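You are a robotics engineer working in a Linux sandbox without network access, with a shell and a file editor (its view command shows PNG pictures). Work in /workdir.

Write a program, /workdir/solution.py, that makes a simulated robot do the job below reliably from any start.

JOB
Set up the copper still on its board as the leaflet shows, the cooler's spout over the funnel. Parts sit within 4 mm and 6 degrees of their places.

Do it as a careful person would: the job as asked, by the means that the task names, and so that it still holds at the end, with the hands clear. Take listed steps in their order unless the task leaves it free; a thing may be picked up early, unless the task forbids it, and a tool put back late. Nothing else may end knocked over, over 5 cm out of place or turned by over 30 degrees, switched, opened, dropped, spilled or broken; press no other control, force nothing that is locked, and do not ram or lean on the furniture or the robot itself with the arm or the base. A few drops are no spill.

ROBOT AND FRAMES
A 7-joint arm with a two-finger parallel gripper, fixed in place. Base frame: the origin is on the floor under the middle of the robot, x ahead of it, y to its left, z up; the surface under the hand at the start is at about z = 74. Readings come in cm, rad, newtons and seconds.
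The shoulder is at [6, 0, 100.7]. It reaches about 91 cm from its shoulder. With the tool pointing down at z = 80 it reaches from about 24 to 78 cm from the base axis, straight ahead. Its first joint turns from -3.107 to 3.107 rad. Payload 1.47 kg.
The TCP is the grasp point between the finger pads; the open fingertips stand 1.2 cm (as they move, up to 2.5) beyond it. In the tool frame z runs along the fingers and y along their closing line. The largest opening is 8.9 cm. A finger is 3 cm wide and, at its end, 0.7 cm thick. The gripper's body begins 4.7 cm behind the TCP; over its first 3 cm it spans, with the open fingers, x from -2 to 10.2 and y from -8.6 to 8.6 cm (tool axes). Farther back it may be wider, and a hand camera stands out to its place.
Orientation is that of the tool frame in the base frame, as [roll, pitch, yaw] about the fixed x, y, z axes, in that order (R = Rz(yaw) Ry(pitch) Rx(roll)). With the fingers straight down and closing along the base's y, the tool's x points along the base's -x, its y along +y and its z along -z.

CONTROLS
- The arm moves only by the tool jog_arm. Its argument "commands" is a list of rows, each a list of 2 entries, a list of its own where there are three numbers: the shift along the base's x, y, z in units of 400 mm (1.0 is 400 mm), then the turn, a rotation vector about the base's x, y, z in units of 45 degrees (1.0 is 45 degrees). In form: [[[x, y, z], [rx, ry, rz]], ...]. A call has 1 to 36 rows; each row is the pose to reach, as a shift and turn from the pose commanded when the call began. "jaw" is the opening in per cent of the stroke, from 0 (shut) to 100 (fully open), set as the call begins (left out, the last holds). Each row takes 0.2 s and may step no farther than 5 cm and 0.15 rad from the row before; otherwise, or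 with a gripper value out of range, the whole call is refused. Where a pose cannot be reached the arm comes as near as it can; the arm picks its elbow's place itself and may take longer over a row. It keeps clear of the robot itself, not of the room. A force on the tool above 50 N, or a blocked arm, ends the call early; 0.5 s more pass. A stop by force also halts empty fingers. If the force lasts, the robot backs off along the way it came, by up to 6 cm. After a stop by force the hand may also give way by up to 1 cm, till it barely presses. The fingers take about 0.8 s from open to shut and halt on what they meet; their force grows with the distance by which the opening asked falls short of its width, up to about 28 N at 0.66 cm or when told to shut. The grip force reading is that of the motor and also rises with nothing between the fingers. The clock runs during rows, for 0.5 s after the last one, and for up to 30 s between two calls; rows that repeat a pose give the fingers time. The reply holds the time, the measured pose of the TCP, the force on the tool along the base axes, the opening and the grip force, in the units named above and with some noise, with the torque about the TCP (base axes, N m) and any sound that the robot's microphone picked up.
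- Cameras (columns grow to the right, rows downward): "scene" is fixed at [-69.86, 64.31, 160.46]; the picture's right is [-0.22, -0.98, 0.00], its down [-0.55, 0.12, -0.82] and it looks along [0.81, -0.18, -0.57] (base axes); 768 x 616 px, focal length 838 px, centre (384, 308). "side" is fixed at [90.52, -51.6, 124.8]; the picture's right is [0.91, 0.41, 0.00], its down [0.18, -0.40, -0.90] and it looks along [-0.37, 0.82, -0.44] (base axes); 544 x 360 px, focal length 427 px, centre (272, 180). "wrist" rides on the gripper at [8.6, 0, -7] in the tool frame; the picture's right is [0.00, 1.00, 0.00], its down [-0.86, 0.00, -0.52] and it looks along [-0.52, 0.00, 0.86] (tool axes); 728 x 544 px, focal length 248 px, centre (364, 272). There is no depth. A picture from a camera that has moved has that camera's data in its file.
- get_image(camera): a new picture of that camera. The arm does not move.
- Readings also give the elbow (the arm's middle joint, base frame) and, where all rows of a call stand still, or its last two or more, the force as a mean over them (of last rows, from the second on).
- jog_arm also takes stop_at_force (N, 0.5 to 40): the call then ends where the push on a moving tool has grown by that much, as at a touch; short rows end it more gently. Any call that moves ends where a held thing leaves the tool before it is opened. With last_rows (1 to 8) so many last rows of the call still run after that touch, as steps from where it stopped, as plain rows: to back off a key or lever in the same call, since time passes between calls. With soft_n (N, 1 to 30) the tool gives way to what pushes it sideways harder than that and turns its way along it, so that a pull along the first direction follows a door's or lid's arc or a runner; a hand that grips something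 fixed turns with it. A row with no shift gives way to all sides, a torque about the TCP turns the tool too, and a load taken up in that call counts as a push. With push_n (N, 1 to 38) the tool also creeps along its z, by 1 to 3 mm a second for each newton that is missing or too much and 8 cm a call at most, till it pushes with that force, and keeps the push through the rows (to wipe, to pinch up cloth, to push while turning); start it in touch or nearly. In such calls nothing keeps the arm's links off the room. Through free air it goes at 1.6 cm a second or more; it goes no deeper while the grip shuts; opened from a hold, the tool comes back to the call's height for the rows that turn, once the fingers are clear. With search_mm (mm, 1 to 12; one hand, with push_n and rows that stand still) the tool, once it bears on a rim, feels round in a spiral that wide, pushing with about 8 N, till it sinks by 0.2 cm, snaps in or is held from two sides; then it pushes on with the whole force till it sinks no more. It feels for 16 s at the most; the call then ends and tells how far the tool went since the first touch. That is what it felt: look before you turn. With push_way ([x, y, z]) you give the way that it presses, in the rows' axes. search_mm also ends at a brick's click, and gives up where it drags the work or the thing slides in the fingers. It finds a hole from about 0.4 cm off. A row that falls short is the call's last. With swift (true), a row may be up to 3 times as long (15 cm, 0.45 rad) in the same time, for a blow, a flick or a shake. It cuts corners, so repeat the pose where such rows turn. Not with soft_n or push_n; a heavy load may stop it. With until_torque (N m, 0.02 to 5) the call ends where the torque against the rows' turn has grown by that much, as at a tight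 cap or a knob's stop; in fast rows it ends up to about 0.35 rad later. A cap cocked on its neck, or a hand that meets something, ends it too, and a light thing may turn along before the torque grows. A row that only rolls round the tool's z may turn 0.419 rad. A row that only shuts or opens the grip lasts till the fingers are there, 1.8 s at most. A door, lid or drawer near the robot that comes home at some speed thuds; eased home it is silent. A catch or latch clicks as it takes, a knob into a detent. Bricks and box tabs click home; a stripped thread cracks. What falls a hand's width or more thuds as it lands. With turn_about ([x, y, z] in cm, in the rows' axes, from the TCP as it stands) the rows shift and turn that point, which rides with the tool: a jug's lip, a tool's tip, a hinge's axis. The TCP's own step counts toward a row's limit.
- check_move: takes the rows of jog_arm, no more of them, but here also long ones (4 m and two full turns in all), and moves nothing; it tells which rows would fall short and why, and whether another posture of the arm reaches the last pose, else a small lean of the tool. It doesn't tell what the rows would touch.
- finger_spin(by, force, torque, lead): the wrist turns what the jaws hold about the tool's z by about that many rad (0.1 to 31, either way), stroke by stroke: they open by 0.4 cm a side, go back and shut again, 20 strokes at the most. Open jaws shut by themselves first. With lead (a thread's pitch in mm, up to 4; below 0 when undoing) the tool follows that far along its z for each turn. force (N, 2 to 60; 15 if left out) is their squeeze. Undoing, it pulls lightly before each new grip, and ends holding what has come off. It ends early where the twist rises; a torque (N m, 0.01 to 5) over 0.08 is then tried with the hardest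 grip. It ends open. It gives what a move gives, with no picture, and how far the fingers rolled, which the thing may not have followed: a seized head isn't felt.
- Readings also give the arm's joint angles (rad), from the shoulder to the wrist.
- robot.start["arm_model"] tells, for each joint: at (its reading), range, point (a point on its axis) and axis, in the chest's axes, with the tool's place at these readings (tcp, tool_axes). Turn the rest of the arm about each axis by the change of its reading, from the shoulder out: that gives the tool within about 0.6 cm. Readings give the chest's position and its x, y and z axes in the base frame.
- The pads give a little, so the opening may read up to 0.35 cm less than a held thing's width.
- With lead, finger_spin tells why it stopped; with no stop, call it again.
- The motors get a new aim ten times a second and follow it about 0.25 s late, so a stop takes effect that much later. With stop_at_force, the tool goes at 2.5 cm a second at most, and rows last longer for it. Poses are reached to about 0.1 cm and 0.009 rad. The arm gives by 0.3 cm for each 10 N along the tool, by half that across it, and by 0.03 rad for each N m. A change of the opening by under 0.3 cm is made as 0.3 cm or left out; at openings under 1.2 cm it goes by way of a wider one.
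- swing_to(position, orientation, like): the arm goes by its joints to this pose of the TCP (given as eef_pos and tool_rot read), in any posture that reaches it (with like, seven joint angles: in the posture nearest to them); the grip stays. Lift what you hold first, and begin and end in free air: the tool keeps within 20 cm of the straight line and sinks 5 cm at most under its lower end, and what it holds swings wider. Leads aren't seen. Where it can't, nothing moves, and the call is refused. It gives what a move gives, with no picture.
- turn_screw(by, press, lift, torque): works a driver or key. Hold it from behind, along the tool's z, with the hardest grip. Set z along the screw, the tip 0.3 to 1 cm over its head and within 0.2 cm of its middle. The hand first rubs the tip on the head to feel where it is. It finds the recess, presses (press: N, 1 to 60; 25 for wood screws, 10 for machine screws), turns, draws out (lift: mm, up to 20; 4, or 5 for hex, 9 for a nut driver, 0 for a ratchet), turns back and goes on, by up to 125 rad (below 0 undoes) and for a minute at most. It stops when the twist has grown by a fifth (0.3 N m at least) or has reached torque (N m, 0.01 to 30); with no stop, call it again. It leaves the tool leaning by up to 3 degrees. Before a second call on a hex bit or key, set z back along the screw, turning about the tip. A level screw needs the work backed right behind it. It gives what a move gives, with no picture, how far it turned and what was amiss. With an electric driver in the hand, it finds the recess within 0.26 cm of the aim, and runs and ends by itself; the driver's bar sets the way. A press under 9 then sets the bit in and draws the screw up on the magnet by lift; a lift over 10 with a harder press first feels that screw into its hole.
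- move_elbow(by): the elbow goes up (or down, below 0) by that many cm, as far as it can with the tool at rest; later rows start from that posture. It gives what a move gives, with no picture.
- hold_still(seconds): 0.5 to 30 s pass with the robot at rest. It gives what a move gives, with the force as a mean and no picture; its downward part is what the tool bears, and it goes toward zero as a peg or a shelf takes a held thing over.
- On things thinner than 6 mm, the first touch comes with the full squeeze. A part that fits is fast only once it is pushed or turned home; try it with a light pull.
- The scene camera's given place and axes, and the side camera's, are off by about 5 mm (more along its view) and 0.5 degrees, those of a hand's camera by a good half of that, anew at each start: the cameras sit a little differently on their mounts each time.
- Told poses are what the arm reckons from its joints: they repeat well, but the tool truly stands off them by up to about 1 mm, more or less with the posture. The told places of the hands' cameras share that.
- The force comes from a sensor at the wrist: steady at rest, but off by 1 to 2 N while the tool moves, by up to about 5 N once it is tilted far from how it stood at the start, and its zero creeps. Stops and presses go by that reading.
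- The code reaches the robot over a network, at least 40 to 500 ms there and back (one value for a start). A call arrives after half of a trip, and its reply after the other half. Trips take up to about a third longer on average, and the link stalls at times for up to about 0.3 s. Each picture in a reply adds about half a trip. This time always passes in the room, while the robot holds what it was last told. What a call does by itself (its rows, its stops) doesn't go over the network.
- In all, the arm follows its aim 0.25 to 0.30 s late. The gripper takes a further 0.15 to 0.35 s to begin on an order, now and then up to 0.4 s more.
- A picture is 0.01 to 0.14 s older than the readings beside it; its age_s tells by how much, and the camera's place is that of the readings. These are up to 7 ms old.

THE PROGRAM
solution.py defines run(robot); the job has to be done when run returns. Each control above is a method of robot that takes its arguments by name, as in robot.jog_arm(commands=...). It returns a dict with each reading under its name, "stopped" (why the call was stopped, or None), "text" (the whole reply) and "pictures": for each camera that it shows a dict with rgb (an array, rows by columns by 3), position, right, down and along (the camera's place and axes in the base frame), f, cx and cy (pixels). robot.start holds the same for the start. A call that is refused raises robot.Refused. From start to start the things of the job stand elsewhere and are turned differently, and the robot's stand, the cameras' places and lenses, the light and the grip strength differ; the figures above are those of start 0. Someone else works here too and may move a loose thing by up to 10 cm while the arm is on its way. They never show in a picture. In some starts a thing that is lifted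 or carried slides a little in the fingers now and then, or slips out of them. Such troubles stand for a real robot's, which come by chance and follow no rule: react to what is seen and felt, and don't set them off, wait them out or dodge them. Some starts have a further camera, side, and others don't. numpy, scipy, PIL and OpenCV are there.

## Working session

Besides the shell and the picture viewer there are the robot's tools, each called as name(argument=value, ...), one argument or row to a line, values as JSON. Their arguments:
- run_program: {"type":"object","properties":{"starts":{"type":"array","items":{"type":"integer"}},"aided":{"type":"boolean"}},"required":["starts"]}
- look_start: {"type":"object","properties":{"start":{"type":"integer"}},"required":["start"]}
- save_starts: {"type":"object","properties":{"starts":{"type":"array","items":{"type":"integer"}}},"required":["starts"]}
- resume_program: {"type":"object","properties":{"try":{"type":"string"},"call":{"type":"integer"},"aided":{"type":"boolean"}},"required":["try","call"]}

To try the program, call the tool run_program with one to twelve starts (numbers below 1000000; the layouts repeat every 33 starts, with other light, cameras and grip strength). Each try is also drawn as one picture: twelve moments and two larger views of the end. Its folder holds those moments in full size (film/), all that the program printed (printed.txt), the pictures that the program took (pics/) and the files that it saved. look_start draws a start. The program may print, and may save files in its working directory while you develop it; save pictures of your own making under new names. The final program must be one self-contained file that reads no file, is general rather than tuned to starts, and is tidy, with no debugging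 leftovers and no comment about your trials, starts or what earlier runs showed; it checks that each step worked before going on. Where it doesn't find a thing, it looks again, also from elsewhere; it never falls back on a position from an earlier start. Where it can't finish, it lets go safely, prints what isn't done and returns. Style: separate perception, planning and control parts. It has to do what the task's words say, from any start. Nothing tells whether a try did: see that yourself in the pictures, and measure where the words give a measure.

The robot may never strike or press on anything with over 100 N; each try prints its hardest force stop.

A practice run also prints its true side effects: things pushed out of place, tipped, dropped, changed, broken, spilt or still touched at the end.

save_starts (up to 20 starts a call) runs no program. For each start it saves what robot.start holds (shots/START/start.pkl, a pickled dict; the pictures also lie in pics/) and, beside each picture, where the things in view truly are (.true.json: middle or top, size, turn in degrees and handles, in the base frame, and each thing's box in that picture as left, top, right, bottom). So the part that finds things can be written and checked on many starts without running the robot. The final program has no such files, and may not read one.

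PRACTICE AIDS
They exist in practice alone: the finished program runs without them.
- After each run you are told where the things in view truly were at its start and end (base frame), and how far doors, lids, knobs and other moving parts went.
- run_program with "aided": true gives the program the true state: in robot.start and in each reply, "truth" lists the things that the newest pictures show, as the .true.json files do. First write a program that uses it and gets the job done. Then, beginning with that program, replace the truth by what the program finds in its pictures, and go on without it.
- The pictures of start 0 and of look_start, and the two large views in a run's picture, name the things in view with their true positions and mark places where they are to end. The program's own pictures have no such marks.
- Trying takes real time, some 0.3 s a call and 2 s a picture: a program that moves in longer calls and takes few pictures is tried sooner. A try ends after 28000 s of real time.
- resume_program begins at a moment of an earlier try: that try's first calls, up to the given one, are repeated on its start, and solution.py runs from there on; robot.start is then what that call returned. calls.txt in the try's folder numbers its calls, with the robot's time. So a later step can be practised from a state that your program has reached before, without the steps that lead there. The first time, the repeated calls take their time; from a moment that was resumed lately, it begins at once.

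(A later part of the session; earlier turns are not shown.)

```bash
cd /workdir; cat src/g_control.py
```

```text
# ======================================================================================
# Control
# ======================================================================================

TOUCH = 4.0
ROWS_PER_CALL = 36
SHIFT_UNIT = 40
TURN_UNIT = np.pi / 4
SEATED = 0.3
NUDGES = np.vstack([np.zeros(3), circle(0.22, 0, 6), np.zeros(3), circle(0.42, 0, 6)])
MOST_MOVES = 8
MOST_SETBACKS = 40
MOST_REPEATS = 8


class Setback(Exception):
    """A move did not do what it was meant to do; `place` is where to look for the cause."""

    def __init__(self, text, place=None):
        super().__init__(text)
        self.place = place


MISHAPS = (Setback, ArithmeticError, LookupError, ValueError, cv2.error)


def eased(count):
    """Shares of a way of so many steps, with shorter steps at its ends."""
    index = np.arange(count + 2)
    speeds = np.minimum(1, 0.35 * np.minimum(index + 1, count + 2 - index))
    return np.cumsum(speeds) / speeds.sum()


def row_to(goal, now):
    """The row of jog_arm that takes the tool from one pose to another."""
    shift, turn = goal[:3, 3] - now[:3, 3], vector_of(goal[:3, :3] @ now[:3, :3].T)
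    return [(shift / SHIFT_UNIT).tolist(), (turn / TURN_UNIT).tolist()]


class Arm:
    """The robot's controls, in poses and cm."""

    def __init__(self, robot):
        self.robot, self.reading = robot, robot.start

    @property
    def twisted(self):
        """Whether the elbow or the wrist has wandered far from the usual posture."""
        return abs(self.joints[2]) > 1.2 or abs(self.joints[4]) > 1.4

    @property
    def tool(self):
        return pose(self.reading['eef_pos'], Rotation.from_euler('xyz', self.reading['tool_rot']).as_matrix())

    @property
    def joints(self):
        return np.array(self.reading['joint angles'])

    @property
    def opening(self):
        return self.reading['opening']

    def _call(self, control, **arguments):
        try:
            self.reading = control(**arguments)
        except self.robot.Refused as refusal:
            raise Setback(f'the robot refused a move ({refusal})') from None

    def jog(self, tools, opening=None, **options):
        """Passes through the poses, one to a row; returns why it stopped early, if it did."""
        if opening is not None:
            options['jaw'] = float(np.clip(100 * opening / FULL_OPENING, 0, 100))
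        for done in range(0, len(tools), ROWS_PER_CALL):
            now, marks = self.tool, tools[done:done + ROWS_PER_CALL]
            self._call(self.robot.jog_arm, commands=[row_to(mark, now) for mark in marks], **options)
            if self.reading['stopped'] or separation(self.tool, marks[-1])[0] > 1.0:
                return self.reading['stopped'] or 'out of reach'
        return None

    def glide(self, legs, step=4.4, turn=0.13, opening=None):
        """Runs along the legs, slowing down at the ends of each."""
        calls = [[]]
        for leg in legs:
            tools = [leg.at(share) for share in eased(leg.count(step, turn))]
            if calls[-1] and len(calls[-1]) + len(tools) > ROWS_PER_CALL:
                calls.append([])
            calls[-1] += tools
        for tools in calls:
            stopped = self.jog(tools or [self.tool], opening)
            if stopped:
                raise Setback(f'the arm did not get through ({stopped})')

    def move_to(self, tool, step=2.0):
        self.glide([Line(self.tool, tool)], step, 0.08)

    def move_toward(self, tool, step=2.0):
        """Goes straight toward a pose, as far as the arm reaches."""
        self.move_to(within_reach(self.tool, tool, self.joints), step)

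    def feel_along(self, marks, force=TOUCH):
        """Goes through (pose, step) marks until it touches something; tells why it stopped on the way."""
        starts = [self.tool] + [tool for tool, _ in marks]
        tools = [row for start, (end, step) in zip(starts, marks) for row in Line(start, end).sampled(step, 0.03)[1:]]
        return self.jog(tools, stop_at_force=force)

    def swing_to(self, tool, posture=None):
        """Goes by its joints to a pose in free air, in this posture or else in the usual one."""
        posture = usual_joints(tool[None])[0][0] if posture is None else posture
        angles = Rotation.from_matrix(tool[:3, :3]).as_euler('xyz')
        self._call(self.robot.swing_to, position=tool[:3, 3].tolist(), orientation=angles.tolist(),
                   like=posture.tolist())

    def set_opening(self, opening):
        self.jog([self.tool], opening)

    def photo(self, mount):
        return Picture(self.robot.get_image(camera='wrist')['pictures']['wrist'], mount, self.tool, self.opening)


class Lookout:
    """Takes the hand's camera to where it sees the things."""

    def __init__(self, arm, watch):
        self.arm, self.watch = arm, watch
        self.bearing = to_polar(arm.tool)[0]

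    def photo(self):
        return self.arm.photo(self.watch.mount)

    def go_to(self, view):
        """Goes to a polar pose, or a free one above it; tells whether there was a way."""
        legs = plan_view(self.watch.things, view, self.arm.tool, self.arm.joints, self.arm.opening)
        if legs is not None:
            self.arm.glide(legs)
        return legs is not None

    def withdraw(self):
        self.go_to(view_at(to_polar(self.arm.tool)[0], 36, BENCH + 44, 0, -0.3))

    def photos_from(self, views):
        pictures = []
        for view in views:
            self.straighten()
            if self.go_to(view):
                pictures.append(self.photo())
        return pictures

    def straighten(self, things=None, load=None):
        """Brings the elbow back up where it has wandered: on the spot if there is room, else high over everything."""
        arm, tool = self.arm, self.arm.tool
        if abs(arm.joints[2]) > 0.35:
            with suppress(Setback):
                for posture in plan_straightening(things or self.watch.things, tool, arm.joints, arm.opening, load):
                    arm.swing_to(tool, posture)
        if arm.twisted:
            self.untwist(things, load)

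    def untwist(self, things=None, load=None):
        """Brings the arm into its usual posture, high over everything."""
        arm, things = self.arm, things or self.watch.things
        high = view_at(to_polar(arm.tool)[0], 42, BENCH + 46 + 8 * (load is not None), 0, -0.3 * (load is None))
        legs = plan_view(things, high, arm.tool, arm.joints, arm.opening, load)
        if legs is not None:
            arm.glide(legs)
        else:
            now = to_polar(arm.tool)
            above = from_polar([now[0], min(now[1], 58), max(now[2] + 1, high[2]), *now[3:]])
            arm.feel_along([(above, 0.5)], 2 * TOUCH)
        if arm.tool[2, 3] < high[2] - 14:
            raise Setback('the arm cannot rise')
        self._swing_to(from_polar(high), things, load)

    def _swing_to(self, goal, things, load=None):
        """Swings into the usual posture at a pose: at once, or where that is refused, bit by bit."""
        arm = self.arm
        try:
            arm.swing_to(goal)
        except Setback:
            for posture in plan_unwinding(things, goal, arm.joints, arm.opening, load):
                arm.swing_to(forward(posture[None])[0][0], posture)

    def survey(self):
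        """Finds all the things at the start."""
        arm, watch = self.arm, self.watch
        with suppress(Setback):
            arm.move_to(shifted(arm.tool, UP * max(0, BENCH + 33 - arm.tool[2, 3])), 4.0)
        self._swing_to(from_polar([self.bearing, 50, BENCH + 33, 0, 0, -0.4]), watch.things)
        self.bearing = watch.board_bearing(arm.robot.start['pictures']['scene'])
        pictures = self.photos_from(survey_views(self.bearing, 1 if to_polar(arm.tool)[0] < self.bearing else -1))
        watch.find_all(pictures, self.middle)
        if 'board' in watch.things:
            self.bearing = heading(watch.things['board'][:3, 3] - SHOULDER)
        self._find_missing(pictures, self.middle, 66, 2)
        if self.wanted:
            self._find_missing(pictures + self.photos_from(other_views(self.bearing)), self.middle, 66, 4)

    @property
    def middle(self):
        return from_polar([self.bearing, 55, BENCH, 0, 0, 0])[:3, 3]

    @property
    def wanted(self):
        return [name for name in self.watch.missing if name == 'board' or name in STEP_OF]

    def _find_missing(self, pictures, middle, reach, ways):
        """Seeks what is missing in the pictures, and takes a closer look at what they show only faintly."""
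        watch = self.watch
        for _ in range(2):
            if watch.missing:
                watch.find(watch.missing, pictures, middle, reach, ways)
            faint = [name for name in watch.things if name in STEP_OF and watch.certainty[name] < SURE]
            for name in faint:
                pictures += self._look_closely(name, ways)
            if not set(faint) & set(self.wanted):
                return

    def _look_closely(self, name, ways):
        watch = self.watch
        place = apply(watch.things[name], SHAPES[name].middle)
        pictures = self.photos_from(views_of(place, 11 + SHAPES[name].size))
        if pictures:
            watch.find([name], pictures, place, 2 * SHAPES[name].size + 4, ways)
        watch.certainty[name] = SURE
        return pictures

    def search(self, place):
        """Checks the things round a place and seeks what is lost, there and then everywhere."""
        watch, pictures = self.watch, []
        for views, middle, reach in ((views_of(np.r_[place[:2], BENCH], 24), place, 26),
                                     (survey_views(self.bearing, 1), self.middle, 66),
                                     (other_views(self.bearing), self.middle, 66)):
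            pictures += self.photos_from(views)
            watch.forget(*watch.gone(pictures, watch.things))
            if pictures:
                self._find_missing(pictures, middle, reach, 4)
            if not self.wanted:
                return

    def expect(self, picture, names):
        """Raises a setback if the picture shows that any of these things has gone from its place."""
        gone = self.watch.gone([picture], names)
        if gone:
            place = self.watch.things[gone[0]][:3, 3]
            self.watch.forget(*gone)
            raise Setback(f'not where it was: the {", the ".join(gone)}', place)

    def check_placed(self, step, seat):
        """Sees how a part sits that has just been let go, from other sides too if there is doubt."""
        watch, part = self.watch, step.part
        pictures = [self.photo()]
        watch.note(part, watch.at_seat(part, seat, pictures))
        if watch.certainty[part] < LIKELY + 0.05 or misfit(step, watch.things) > 0.7 or part == 'bucket':
            pictures += self.photos_from(views_of(apply(seat, SHAPES[part].middle), 11 + SHAPES[part].size))
            watch.note(part, watch.at_seat(part, seat, pictures))
        if watch.certainty[part] < GONE:
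            watch.forget(part)
            raise Setback(f'the {part} did not stay where it was put', seat[:3, 3])
        if watch.certainty[part] < LIKELY + 0.05:
            watch.dim.add(part)
        watch.certainty[part] = SURE


class Mover:
    """Takes a part, carries it and sets it down."""

    def __init__(self, arm, lookout):
        self.arm, self.lookout, self.watch = arm, lookout, lookout.watch
        self.transfer, self.grasp, self.grip_opening = None, None, 0.0
        self.blocked = {part: () for part in STEP_OF}

    @property
    def others(self):
        return without(self.watch.things, self.transfer.step.part)

    @property
    def holding(self):
        return self.transfer is not None and self.arm.opening > 0.25

    def move(self, transfer):
        if self._approach(transfer):
            self._take(transfer)
            self._deliver()

    def _approach(self, transfer):
        """Goes up to the part and looks at it; tells whether the plan still fits."""
        watch, part = self.watch, transfer.step.part
        self.arm.glide(transfer.route, opening=transfer.opening)
        picture, before = self.lookout.photo(), watch.things[part]
        sighting = watch.follow(part, [picture])
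        distance, angle = separation(sighting.frame @ transfer.grasp, transfer.pick)
        if sighting.score < LIKELY - 0.05 or (has_yaw(part) and distance > 0.5):
            watch.forget(part)
            raise Setback(f'the {part} is not where it was', before[:3, 3])
        watch.things[part] = sighting.frame
        self.lookout.expect(picture, watch.neighbours(part))
        transfer.pick = sighting.frame @ transfer.grasp
        return distance < 0.5 and angle < 0.15

    def _take(self, transfer):
        """Closes on the part, which the pads then centre and square between them, and lifts it."""
        arm, step, pick = self.arm, transfer.step, transfer.pick
        frame, lift, grip = self.watch.things[step.part], lift_of(step, self.watch.things), step.grip
        arm.feel_along([(backed_off(pick, by), pace) for by, pace in ((4.5, 0.5), (0.6, 0.5), (-grip.deeper, 0.2))])
        reached = (arm.tool[:3, 3] - pick[:3, 3]) @ pick[:3, 2] > -0.3
        if reached:
            if grip.deeper:
                arm.move_to(shifted(arm.tool, 0.08 * UP))
            off = inverse(pick) @ arm.tool
            transfer.regrasp(transfer.grasp @ pose(off[:3, 3] * [1, 0, 1], rot_y(vector_of(off[:3, :3])[1])))
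            arm.set_opening(0)
        if not reached or abs(arm.opening - grip.width + 0.1) > min(0.6, 0.5 * grip.width):
            self.blocked[step.part] += (pick,)
            arm.set_opening(transfer.opening)
            arm.move_to(backed_off(pick, STAND_OFF))
            self.watch.forget(step.part)
            raise Setback(f'the fingers missed the {step.part}', frame[:3, 3])
        self.transfer, self.grasp, self.grip_opening = transfer, transfer.grasp, arm.opening
        self.watch.placed.discard(step.part)
        arm.move_to(shifted(arm.tool, lift * UP), 1.0)

    def _check_hold(self):
        change, self.grip_opening = abs(self.arm.opening - self.grip_opening), self.arm.opening
        if not self.holding or change > 0.5:
            raise Setback(f'the {self.transfer.step.part} has slipped')

    def _deliver(self):
        arm, transfer = self.arm, self.transfer
        step = transfer.step
        self._check_hold()
        way = plan_route(self.others, arm.tool, shifted(transfer.place, step.rise * UP), arm.joints, arm.opening,
                         load_points(step.part, transfer.grasp))
        if way is None:
            raise Setback(f'there is no free way for the {step.part}')
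        arm.glide(way[0], 3.2, 0.11)
        self._line_up()
        self._lower()
        seat = shifted(transfer.goal, (arm.tool - transfer.place)[:3, 3] * [1, 1, 0])
        self.watch.things[step.part] = seat
        if step.spot is None:
            self.watch.placed.add(step.part)
        self._let_go()
        self.lookout.check_placed(step, seat)

    def _line_up(self):
        """Looks at the held part and its seat until it hangs right over it."""
        arm, watch, transfer = self.arm, self.watch, self.transfer
        step, support = transfer.step, 0.0
        for _ in range(3):
            self._check_hold()
            picture = self.lookout.photo()
            spin = inverse(seat_of(step, watch.things))[:3, :3] @ transfer.goal[:3, :3]
            sighting = watch.in_hand(step, picture, self.grasp)
            if sighting.support < support - 0.12:
                sighting = watch.in_hand(step, picture, transfer.grasp)
            support = sighting.support
            if support < 0.33:
                if step.spot is None:
                    raise Setback(f'the {step.part} does not hang as it should')
                return
            watch.things[step.part] = sighting.frame
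            transfer.grasp = inverse(sighting.frame) @ picture.tool
            self.lookout.expect(picture, step.bases)
            for base in step.bases:
                watch.settle(base, picture)
            transfer.place = seat_of(step, watch.things) @ pose(rotation=spin) @ transfer.grasp
            hover = shifted(transfer.place, step.rise * UP)
            distance, angle = separation(arm.tool, hover)
            if distance < 0.6 and angle < 0.06:
                return
            arm.move_to(hover)

    def _lower(self):
        """Lowers the part till it touches; where it catches on a rim, tries again a little to the side."""
        arm, transfer = self.arm, self.transfer
        step = transfer.step
        short = self._feel_down(transfer.place)
        for nudge in NUDGES if step.socketed else []:
            if short < SEATED or (nudge.any() and short > step.entry + 0.5):
                break
            if nudge.any():
                arm.move_to(shifted(arm.tool, 0.5 * UP), 0.5)
            else:
                arm.move_to(shifted(transfer.place, step.rise * UP), 1.0)
                self._line_up()
            short = self._feel_down(shifted(transfer.place, nudge))
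        if short >= SEATED and step.spot is None:
            self.blocked[step.part] += (transfer.place,)
            arm.move_to(shifted(transfer.place, step.rise * UP), 1.0)
            raise Setback(f'the {step.part} does not go into its place')

    def _feel_down(self, place):
        """Goes down to a pose, and on from each touch for as long as the part sinks; returns how far short it ends."""
        arm, step = self.arm, self.transfer.step
        short = arm.tool[2, 3] - place[2, 3]
        while True:
            marks = [(min(short, step.rise - 0.8), 0.4), (step.entry + 0.3, 0.4),
                     (0.4, 0.15 + 0.03 * step.entry), (-0.8, 0.12)]
            arm.feel_along([(shifted(place, height * UP), pace) for height, pace in marks if height <= short], 3.0)
            self._check_hold()
            before, short = short, arm.tool[2, 3] - place[2, 3]
            if short < SEATED or short > before - 0.15:
                return short
            place = shifted(place, (arm.tool - place)[:3, 3] * [1, 1, 0])

    def _let_go(self):
        arm = self.arm
        arm.set_opening(widest_opening(self.others, arm.tool, self.transfer.step.grip))
        self.transfer = None
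        arm.move_toward(backed_off(arm.tool, STAND_OFF), 1.6)

    def empty_hand(self):
        """Sets down what the hand still holds; forgets where a part is that it has lost."""
        arm, watch = self.arm, self.watch
        if self.holding:
            arm.set_opening(0)
        if self.holding:
            self.grip_opening = arm.opening
            self.lookout.straighten(self.others, load_points(self.transfer.step.part, self.transfer.grasp))
            transfer = plan_set_down(self.transfer, self.others, watch.bench, arm.tool, arm.joints)
            back = self.transfer.step.aside(self.transfer.pick @ inverse(self.transfer.grasp))
            self.transfer = transfer or replace(self.transfer, step=back, place=self.transfer.pick)
            self._deliver()
        elif self.transfer is not None:
            watch.forget(self.transfer.step.part)
            self.transfer = None
            arm.move_to(shifted(arm.tool, LIFT * UP))

    def put_down(self):
        """Lowers a part that cannot be carried anywhere till something bears it, and lets go."""
        if self.holding:
            self.arm.feel_along([(shifted(self.arm.tool, (BENCH - self.arm.tool[2, 3]) * UP), 0.5)], 3.0)
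            self.watch.forget(self.transfer.step.part)
            self._let_go()


class Job:
    """Builds the still step by step, and deals with what goes wrong on the way."""

    def __init__(self, robot):
        self.arm = Arm(robot)
        self.watch = Watch(self.arm.tool, robot.start['pictures']['wrist'])
        self.lookout = Lookout(self.arm, self.watch)
        self.mover = Mover(self.arm, self.lookout)
        self.moves = dict.fromkeys(STEP_OF, 0)
        self.placings = dict.fromkeys(STEP_OF, 0)
        self.unchecked = list(STEPS)

    def _plan(self, planner, step):
        self.lookout.straighten()
        step = replace(step, shunned=self.mover.blocked[step.part])
        return planner(step, self.watch.things, self.watch.bench, self.arm.tool, self.arm.joints)

    def _fetch_early(self):
        while self.unchecked:
            step = self.unchecked.pop()
            transfer = self._plan(plan_early, step) if step.part in self.watch.things else None
            if transfer is not None:
                self.unchecked += [step] * (self.moves[step.part] < 2)
                self.moves[step.part] += 1
                self.mover.move(transfer)

    def _next_step(self):
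        left = steps_left(self.watch.things, [part for part, count in self.placings.items() if count > 2])
        return left[0] if left else None

    def _work(self):
        """Does the steps that are left; returns what keeps it from going on, if anything does."""
        if 'board' not in self.watch.things:
            return 'the board cannot be found'
        self._fetch_early()
        while step := self._next_step():
            if step.part not in self.watch.things:
                self.lookout.search(self.lookout.middle)
                if step.part not in self.watch.things:
                    return f'the {step.part} cannot be found'
                continue
            if self.moves[step.part] >= MOST_MOVES:
                return f'the {step.part} cannot be put in its place'
            self.moves[step.part] += 1
            transfer = self._plan(plan_next, step)
            if transfer is None:
                self.lookout.untwist()
                transfer = self._plan(plan_next, step)
            if transfer is None:
                self.moves[step.part] += 2
                place = self.watch.things[step.part][:3, 3]
                self.watch.forget(step.part)
                raise Setback(f'the {step.part} cannot be reached', place)
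            self.mover.move(transfer)
            self.placings[step.part] += misfit(step, self.watch.things) < 2
        self._inspect()
        return None

    def _inspect(self):
        """Looks the finished still over from both ends."""
        board = self.watch.things['board']
        for along in (RECEIVER, STILL):
            for picture in self.lookout.photos_from(views_of(apply(board, [along, 0, 0]), 36)[:1]):
                self.lookout.expect(picture, [*STEP_OF, 'board'])

    def run(self):
        trouble, obstacle, setbacks = None, 'too much went wrong', []
        while len(setbacks) < MOST_SETBACKS:
            try:
                if self.watch.bench is None:
                    self.lookout.survey()
                elif trouble is not None:
                    self.mover.empty_hand()
                    self.lookout.search(trouble)
                obstacle = self._work()
                break
            except MISHAPS as setback:
                print(f'Setback: {setback}.')
                trouble = self.arm.tool[:3, 3] if getattr(setback, 'place', None) is None else setback.place
                setbacks.append(str(setback))
                if setbacks[-MOST_REPEATS:].count(str(setback)) == MOST_REPEATS:
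                    break
        self._finish(obstacle)

    def _finish(self, obstacle):
        """Leaves the hand empty and clear, and tells what is not done."""
        for action in (self.mover.empty_hand, self.mover.put_down, self.lookout.withdraw):
            try:
                action()
            except MISHAPS as setback:
                print(f'While taking the hand clear: {setback}.')
        left = [step.part for step in steps_left(self.watch.things)]
        if obstacle:
            print(f'Stopped: {obstacle}.')
        print(f'Not done: {", ".join(left)}.' if left else 'The still is set up.')


def run(robot):
    Job(robot).run()
```

```bash
cd /workdir; cat src/e_find.py
```

```text
SURE = 0.68
LIKELY = 0.47
GONE = 0.33
SWIVELS = {'stand': np.pi / 4, 'bucket': np.pi}
SEARCH_ORDER = (('board', 'leaflet', 'pedestal', 'dish'), ('pot', 'bucket', 'stand', 'cradle', 'pipe'),
                ('helmet', 'coil', 'column', 'burner', 'basket', 'flask', 'rack', 'funnel', 'thermometer', 'wick'))


class Overview:
    """The colours in several pictures, laid over a square of the bench, in which things are sought."""

    def __init__(self, pictures, middle, reach, cell=0.5):
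        self.pictures, self.cell = pictures, cell
        side = steps(reach, cell)
        self.form = (len(side), len(side))
        self.places = grid(side + middle[0], side + middle[1], [BENCH])
        self.unexplained = pictures
        self._pixels, self._layers = {}, {}

    def leaving_out(self, things):
        """The overview without the pixels that show these things."""
        rest = copy(self)
        rest.unexplained, rest._layers = [picture.leaving_out(things) for picture in self.unexplained], {}
        return rest

    def _samples(self, colour, height):
        """For each picture and each cell at this height: the likeness to the colour, and whether it is shown."""
        if height not in self._pixels:
            places = self.places + height * UP
            self._pixels[height] = [picture.pixels(picture.project(places)) for picture in self.pictures]
        pairs = list(zip(self.unexplained, self._pixels[height]))
        return (np.float32([picture.likeness(colour)[at] for picture, at in pairs]) / 127,
                np.float32([picture.usable.ravel()[at] for picture, at in pairs]))

    def layer(self, colour, height):
        """How much each cell at this height has the colour, over all the pictures that show it."""
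        if (colour, height) not in self._layers:
            likeness, shown = self._samples(colour, height)
            self._layers[colour, height] = ((likeness * shown).sum(0) / (shown.sum(0) + 1.0)).reshape(self.form)
        return self._layers[colour, height]

    def clear_layer(self, colour, floor):
        """How much each cell looks like bare bench or board, or at least unlike the colour, in its barest picture."""
        if ('clear', colour, floor) not in self._layers:
            bare, shown = self._samples('ground' if floor > 1 else 'bench', floor)
            clear = np.maximum(bare, -0.7 * self._samples(colour, floor)[0] - 0.1)
            self._layers['clear', colour, floor] = (np.where(shown, clear, -1).max(0) * shown.any(0)).reshape(self.form)
        return self._layers['clear', colour, floor]

    def _mean_over(self, layers, offsets):
        """For each cell, the mean of the layers at these offsets from it."""
        total = np.zeros(self.form, np.float32)
        rows, cols = self.form
        for layer, (i, j) in zip(layers, np.round(offsets[:, :2] / self.cell).astype(int)):
            if abs(i) < rows and abs(j) < cols:
                total[max(-i, 0):rows - max(i, 0), max(-j, 0):cols - max(j, 0)] += \
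                    layer[max(i, 0):rows + min(i, 0), max(j, 0):cols + min(j, 0)]
        return total.ravel() / len(offsets)

    def scores(self, shape, rest, floor):
        """For each cell, how well the colours fit a thing that rests like this over it, with bare floor round it."""
        points, normals, colours = shape.skin(shape.grain)
        outer = (normals @ rest[2, :3] > -0.3) & (points @ rest[2, :3] < 12)
        outer[outer] = ~shape.hides((points + 0.1 * normals)[outer], apply(inverse(rest), 200 * UP), 0.3)
        points = apply(rest, points) - apply(rest, shape.middle) * [1, 1, 0]
        heights = np.round((points[outer, 2] + floor) / 0.7) * 0.7
        inside = self._mean_over([self.layer(*key) for key in zip(colours[outer], heights)], points[outer])
        if floor > 1:
            inside -= 0.7 * self._mean_over([self.layer('ground', height) for height in heights], points[outer])
        foot = outline_of((points[points[:, 2] < 8, None] + circle(1.0, 0, 8)).reshape(-1, 3))
        halo = along_outline(foot, shape.grain)
        names, counts = np.unique(colours[outer], return_counts=True)
        return inside + 0.5 * self._mean_over([self.clear_layer(names[counts.argmax()], floor)] * len(halo), halo)

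    def bench_outline(self):
        """The outline of all that looks like bare bench."""
        beyond_robot = (np.linalg.norm(self.places[:, :2], axis=1) > 27).reshape(self.form)
        grey = np.uint8((self.layer('bench', 0) > 0.25) & beyond_robot)
        grey = cv2.morphologyEx(grey, cv2.MORPH_OPEN, np.ones((round(3 / self.cell),) * 2, np.uint8))
        labels = cv2.connectedComponents(cv2.dilate(grey, np.ones((round(12 / self.cell),) * 2, np.uint8)))[1].ravel()
        largest = 1 + np.argmax(np.bincount(labels, minlength=2)[1:])
        return outline_of(self.places[(labels == largest) & (grey.ravel() > 0)])

    def spots(self, shape, rests, floors, count):
        """The likeliest spots, each with its score and with the poses there, the likeliest first.

        `floors` is the height of what a thing would rest on in each cell, or NaN.
        """
        scores = np.full((len(rests), len(floors)), -np.inf, np.float32)
        for floor in np.unique(floors[np.isfinite(floors)]):
            for row, rest in zip(scores, rests):
                row[floors == floor] = self.scores(shape, rest, floor)[floors == floor]
        for index in best_apart(self.places, scores.max(0), count, 1.5 + 0.5 * shape.size):
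            near = np.flatnonzero(np.linalg.norm(self.places - self.places[index], axis=1) < 1.6)
            cells, best = near[scores[:, near].argmax(1)], scores[:, near].max(1)
            feet = self.places[cells] + floors[cells, None] * UP
            yield best.max(), [shifted(rests[k], feet[k] - apply(rests[k], shape.middle) * [1, 1, 0])
                               for k in np.argsort(-best) if best[k] > best.max() - 0.45 / np.sqrt(shape.size)]


def all_yaws(name, rests):
    """The rests at as many turns about the vertical as it takes to tell them apart."""
    turned_rests = []
    for rest in rests:
        on_end = abs(rest[2, 2]) > 0.99
        count = 1 if on_end and (name in SWIVELS or not has_yaw(name)) else max(5 * SHAPES[name].size, 16)
        turned_rests += [pose(rotation=rot_z(a)) @ rest for a in 2 * np.pi * spread(count)]
    return turned_rests


def over(name, things, places):
    """For each place, whether it lies over the board or the rack."""
    if name not in things:
        return np.zeros(len(places), bool)
    return SHAPES[name].distance(apply(inverse(things[name]), places) * [1, 1, 0] + 0.5 * UP) < 0


def in_range(places, beyond):
    distance = np.linalg.norm(places[:, :2] - SHOULDER[:2], axis=1)
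    return (distance > 14) & (distance < 91 + beyond)


class Watch:
    """Keeps track of where the things are.

    `field` outlines what looks like the bench, `bench` the part of it that is known to bear things.
    `placed` names the parts that have been felt into their seats, `dim` those that show poorly there.
    """

    def __init__(self, tool, raw):
        self.mount = Mount(inverse(tool) @ camera_pose(raw))
        self.things, self.certainty, self.last_seen = {}, {}, {}
        self.field = self.bench = None
        self.placed, self.dim = set(), set()

    def board_bearing(self, scene):
        """Roughly where the board lies, as seen from the shoulder."""
        overview = Overview([Picture(scene, Mount())], SHOULDER, 95, 1.0)
        floors = np.where(in_range(overview.places, 0), 0, np.nan)
        _, frames = next(overview.spots(SHAPES['board'], all_yaws('board', [np.eye(4)])[::2], floors, 1))
        return heading(frames[0][:3, 3] - SHOULDER)

    def fit(self, name, frame, pictures, reach=1.2, trust=0.0):
        """Fits a thing near this pose, resting as the pose has it.

        A fit right at the pose is preferred by `trust`. Legs and a spout are sought anew if there are several pictures.
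        """
        shape, blockers = SHAPES[name], blockers_of(self.things, name, frame)
        pictures = best_views(pictures, shape, frame)
        tipped = min(0.08, 0.25 / shape.size) * (0.05 < lean_of(frame) < 3.1)
        freedom = [0.3, 0.3, 0.02 + tipped, tipped, tipped, 0.1 * (has_yaw(name) or tipped > 0)]
        options = shifted(frame, grid(*[steps(reach, reach / 7)] * 2, [0]))
        sighting = track(shape, frame, pictures, options, freedom, blockers)
        if name == 'pipe' and len(pictures) == 1 and not tipped:
            near = refine(shape, frame, pictures, [0, 0.3, 0, 0, 0, 0.1], blockers, frame[:3, :3])
            sighting = near if near.support + 0.2 > sighting.support else sighting
        elif trust:
            near = refine(shape, frame, pictures, freedom, blockers, reaches=(1.5, 1.5))
            sighting = near if near.support + trust > sighting.support else sighting
        if name in SWIVELS and len(pictures) > 1:
            swivelled = swivel(shape, sighting.frame, pictures, SWIVELS[name], blockers)
            sighting = refine(shape, swivelled, pictures, freedom, blockers, reaches=(2, 1.5))
            body, limbs = shape.body_and_limbs
            seen = verify(limbs, sighting.frame, pictures, [*blockers, (body, sighting.frame)])
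            sighting.support = min(sighting.support, 0.3 + seen.support)
        sighting.colour = colour_match(shape, sighting.frame, pictures, blockers)
        return sighting

    def follow(self, name, pictures, reach=1.2):
        return self.fit(name, self.things[name], pictures, reach)

    def askew(self, name, frame, pictures, pivot, shifts):
        """The best fit of a part that is tilted out of a pose about a pivot, and shifted."""
        shape, blockers = SHAPES[name], blockers_of(self.things, name, frame)
        tilts = [turned(frame, rot_of([x, y, 0]), pivot) for x, y in grid(steps(0.36, 0.12), steps(0.36, 0.12))]
        pictures = best_views(pictures, shape, frame)
        sighting = track(shape, frame, pictures, np.vstack([shifted(tilted, shifts) for tilted in tilts]),
                         [0.3, 0.3, 0.3, 0.08, 0.08, 0.05 * (has_yaw(name) or is_tipped(frame))], blockers)
        sighting.colour = colour_match(shape, sighting.frame, pictures, blockers)
        return sighting

    def at_seat(self, name, seat, pictures):
        """The best fit of a part that sits in its seat, or askew on the seat's rim."""
        level = self.vouch(name, self.fit(name, seat, pictures, 0.4, 0.08), pictures, True)
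        if level.score > SURE:
            return level
        shifts = grid(steps(0.8, 0.4), steps(0.8, 0.4), np.arange(0, 1.7, 0.4))
        askew = self.vouch(name, self.askew(name, seat, pictures, seat[:3, 3], shifts), pictures, True)
        return askew if askew.score > max(level.score + 0.12, LIKELY) else level

    def propped(self, name, frame, pictures):
        """The best fit of a part near this pose that leans on something."""
        shifts = grid(steps(1.6, 0.4), steps(1.6, 0.4), np.arange(-0.4, 1.3, 0.4))
        leaning = self.askew(name, frame, pictures, apply(frame, SHAPES[name].middle), shifts)
        return self.fit(name, leaning.frame, pictures, 0.4)

    def is_free(self, name, frame):
        """Whether no other thing takes up the room of this one."""
        points = apply(frame, SHAPES[name].skin(1.0)[0])
        return all(SHAPES[other].distance(apply(inverse(place), points)).min() > -0.6
                   for other, place in self.things.items() if other not in (name, 'board', 'rack', 'cradle', 'leaflet'))

    def vouch(self, name, sighting, pictures, seated=False):
        """Takes from a part's sighting the support that it owes to other things; in its seat, to the board's rings."""
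        if name not in STEP_OF or (seated and (STEP_OF[name].base != 'board' or 'board' not in self.things)):
            return sighting
        shape, frame = SHAPES[name], sighting.frame
        holders = ('rack', 'cradle') if name == 'pipe' else ('rack',)
        others = {'board': self.things['board']} if seated else without(self.things, name, *holders)
        rests = [picture.leaving_out(others) for picture in best_views(pictures, shape, frame)]
        blockers = blockers_of(self.things, name, frame)
        on_board = over('board', self.things, apply(frame, shape.middle[None]))[0]
        if on_board and name == 'flask':
            sighting.colour = paleness(shape, frame, rests, blockers)
            if seated and sighting.colour > 0:
                return sighting
        own = verify(shape, frame, rests, blockers)
        sighting.support = min(sighting.support, 0.08 + own.support * min(1, own.count / (0.4 * sighting.count + 1)))
        if on_board and not seated:
            sighting.colour = min(sighting.colour, 0.2)
        elif is_tipped(frame) and not on_board:
            sighting.colour = min(sighting.colour, 0.2 + bareness(shape, frame, rests))
        return sighting

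    def _fits_at(self, name, frames, pictures):
        """Fits the few poses at one spot whose outlines the pictures show best."""
        shape = SHAPES[name]
        reach = max(1.2, 0.13 * shape.size)
        if name == 'leaflet':
            frames = [frame for frame in frames if frame[:3, 1] @ (frame[:3, 3] - SHOULDER) > 0]
        if len(frames) > 3:
            pictures, shifts = best_views(pictures, shape, frames[0]), grid(*[steps(reach, reach / 4)] * 2, [0])
            options = [shifted(frame, shifts) for frame in frames[:64]]
            scores = np.array([edge_scores(shape, frame, pictures, near, slack=1)
                               + (0.3 * colour_scores(shape, frame, pictures, near) if shape.size < 8 else 0)
                               for frame, near in zip(frames, options)])
            frames = [options[index][scores[index].argmax()] for index in np.argsort(-scores.max(1))]
        return [self.fit(name, frame, pictures, reach) for frame in frames[:3 if shape.size > 4 else 5]]

    def seek(self, name, overview, rests, on_board, leaning):
        """The best sighting of a thing in any of these rests, either on the board or anywhere beside it."""
        shape, places = SHAPES[name], overview.places
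        floors = np.where(on_board, 1.55, 0.4 * over('rack', self.things, places))
        floors[(over('board', self.things, places) != on_board) | ~in_range(places, 0.6 * shape.size)
               | (depth_in(self.field, places) < -1)] = np.nan
        best, top = Sighting(), -1
        count = 5 if shape.size > 4 else 14 if len(rests) == 1 else 8
        for rank, (score, frames) in enumerate(overview.spots(shape, all_yaws(name, rests), floors, count)):
            top = max(top, score)
            if score < top - (0.05 if best.score > SURE else 0.3):
                break
            fits = self._fits_at(name, frames, overview.pictures)
            if leaning and rank < 2 and max(fit.score for fit in [best, *fits]) < SURE:
                fits.append(self.propped(name, max(fits, key=lambda fit: fit.score).frame, overview.pictures))
            for sighting in fits:
                if sighting.score > best.score and self.is_free(name, sighting.frame):
                    best = max(best, self.vouch(name, sighting, overview.pictures), key=lambda each: each.score)
        return best

    def _sight(self, name, overview, ways):
        """The best sighting of a thing where it last stood, or in the first few of four ways.

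        The ways are: upright beside the board, tipped over beside it, upright on it, tipped over on it.
        """
        last = self.things.get('cradle') if name == 'pipe' else self.last_seen.get(name)
        best = Sighting()
        if last is not None and apply(last, SHAPES[name].skin(1.0)[0])[:, 2].min() < BENCH + 2.5:
            best = self.vouch(name, self.fit(name, last, overview.pictures, 2.0), overview.pictures)
            best = best if self.is_free(name, best.frame) else Sighting()
        options = [(False, False), (True, False), (False, True), (True, True)][:ways if name in STEP_OF else 1]
        for tipped, on_board in options:
            if (tipped or name != 'pipe') and best.score < SURE + 0.12 * (not tipped and not on_board):
                if tipped and 'rack' in self.things:
                    overview = overview.leaving_out({'rack': self.things['rack']})
                rests = rests_of(name) if tipped else [pose(0.4 * UP * (name == 'cradle'))]
                other = self.seek(name, overview, rests, on_board, ways == 4 and name in STEP_OF)
                best = other if other.score > best.score + 0.04 * tipped else best
        return best

    def find(self, names, pictures, middle, reach, ways):
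        """Seeks these things round a place, with all four ways also in their seats, and notes those that it finds."""
        overview = Overview(pictures, middle, reach, 0.5 if min(SHAPES[name].size for name in names) < 5 else 1.0)
        self.forget(*names)
        overview = overview.leaving_out(without(self.things, 'rack'))
        for name in sorted(names, key=lambda name: STEPS.index(STEP_OF[name]) if name in self.placed else -1):
            best = Sighting()
            if ways == 4 and name in STEP_OF and has_seat(STEP_OF[name], self.things):
                best = self.at_seat(name, seat_of(STEP_OF[name], self.things), pictures)
            elsewhere = self._sight(name, overview, ways) if best.score < SURE else Sighting()
            if name in self.placed and max(elsewhere.score - 0.2, GONE + 0.05) < best.score < SURE:
                self.things[name], self.certainty[name] = best.frame, SURE
                self.dim.add(name)
            elif max(best.score, elsewhere.score) > LIKELY - 0.12 * (ways == 1):
                self.note(name, max(best, elsewhere, key=lambda each: each.score))
            if name in self.things and name not in ('cradle', 'rack'):
                overview = overview.leaving_out({name: self.things[name]})

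    def note(self, name, sighting):
        """Keeps a sighting; one of a part that lies is never sure before a close look."""
        self.things[name] = sighting.frame
        self.certainty[name] = min(sighting.score, SURE - 0.01) if is_tipped(sighting.frame) else sighting.score

    @property
    def missing(self):
        return [name for group in SEARCH_ORDER for name in group if name not in self.things]

    def forget(self, *names):
        self.last_seen.update({name: self.things[name] for name in names if name in self.things})
        self.things = without(self.things, *names)

    def find_all(self, pictures, middle):
        """Finds the things, the plainest first, and with them how the camera sits."""
        self.field = Overview(pictures, middle, 75, 1.0).bench_outline()
        for group in SEARCH_ORDER:
            self.find(group, pictures, middle, 66, 1 + (group is SEARCH_ORDER[-1]))
            if self.things:
                self.things = calibrate(self.things, pictures, self.mount)
                for picture in pictures:
                    picture.mask_hand()
        for name in list(self.things):
            self.note(name, replace(self.follow(name, pictures, 0.3), frame=self.things[name]))
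            if self.certainty[name] < LIKELY:
                self.forget(name)
        feet = [apply(frame, SHAPES[name].skin(1.0)[0]) for name, frame in self.things.items()
                if self.certainty[name] > SURE]
        self.bench = outline_of(np.vstack([middle] + [points[points[:, 2] < BENCH + 1] for points in feet]))

    def check(self, name, pictures):
        """The sighting of a thing where it is thought to be, or None if the pictures show too little of that place."""
        shape, frame, blockers = SHAPES[name], self.things[name], blockers_of(self.things, name)
        clear = []
        for picture in best_views(pictures, shape, frame):
            if picture.shows(apply(frame, shape.skin(2 * shape.grain)[0])).mean() > 0.4:
                outline = apply(frame, shape.outline(apply(inverse(frame), picture.eye), shape.size / 15)[0])
                if in_sight(picture, outline, blockers).mean() > 0.55:
                    clear.append(picture)
        if not clear:
            return None
        sighting = refine(shape, frame, clear, [0.1, 0.1, 0.02, 0, 0, 0.01 * has_yaw(name)], blockers, reaches=(3, 1.5))
        sighting.colour = colour_match(shape, sighting.frame, clear, blockers)
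        return self.vouch(name, sighting, clear, True) if sighting.count >= 25 else None

    def neighbours(self, name):
        """The other parts that stand close to this one."""
        return [other for other, frame in without(self.things, name).items()
                if other in STEP_OF and are_near(name, self.things[name][:3, 3], other, frame[:3, 3])]

    def gone(self, pictures, names):
        """Those of the things that the pictures show not to be where they were, and that bear no part that still is."""
        sightings = {name: self.check(name, pictures) for name in names}
        gone = [name for name, sighting in sightings.items()
                if sighting and max(sighting.score, sighting.support) < GONE - 0.18 * (name in self.dim)]
        borne = [step for step in STEPS
                 if sightings.get(step.part) and step.part not in gone and misfit(step, self.things) < 2]
        return [name for name in gone if not any(name in step.bases for step in borne)]

    def in_hand(self, step, picture, grasp):
        """Fits the held part, which may have slid or swung in the fingers since it was grasped.

        One picture hardly tells these apart, so each counts only where it fits clearly better,
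        and the more so the farther it takes the part aside or up: a part slides by its weight.
        """
        self.things[step.part] = frame = picture.tool @ inverse(grasp)
        shape, axes = SHAPES[step.part], picture.tool[:3, :3]
        loose = step.grip.pinch or step.part == 'pipe'
        pivot = apply(grasp, [0, 0, fingertip(step.grip.width) - 1.2])
        firm = np.array([0.25, 0.1, 0.05, 0.05 if loose else 0.008, 0.008, 0.04 if loose else 0.008])
        sags = grid(steps(0.04 * loose, 0.02), [0], [0])
        swings = grid(steps(0.36 * loose, 0.12), steps(0.36, 0.12), [0])
        offsets = grid(steps(0.6, 0.2), steps(0.2, 0.1), [0])
        slides = grid(steps(0.8, 0.2), [0], np.arange(-0.6, 2.1, 0.2))
        rated = []
        for turns, shifts, extra, margin in ((sags, offsets, 0, 0), (sags, slides, [0, 0, 0.3, 0, 0, 0], 0.08),
                                             (swings, slides, [0, 0, 0.3, 0.03 * loose, 0.06, 0], 0.18)):
            swung = [turned(frame, rot_of(axes @ turn), apply(frame, pivot)) for turn in turns]
            options = np.vstack([shifted(each, shifts @ axes.T) for each in swung])
            fit = track(shape, frame, [picture], options, firm + extra, axes=axes, pivot=pivot)
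            x, y, rise = apply(fit.frame, pivot) - apply(frame, pivot)
            rated.append((fit.support - margin - 0.4 * min(np.hypot(x, y) + max(rise, 0), 0.8), fit))
        return max(rated, key=lambda each: each[0])[1]

    def settle(self, name, picture):
        """Corrects a thing's place by a little, if the picture shows enough of it."""
        freedom = [0.04, 0.04, 0.01, 0, 0, 0.003 * has_yaw(name)]
        fit = refine(SHAPES[name], self.things[name], [picture], freedom, blockers_of(self.things, name))
        if fit.count > 25 and fit.support > 0.45:
            self.things[name] = fit.frame
        return fit
```

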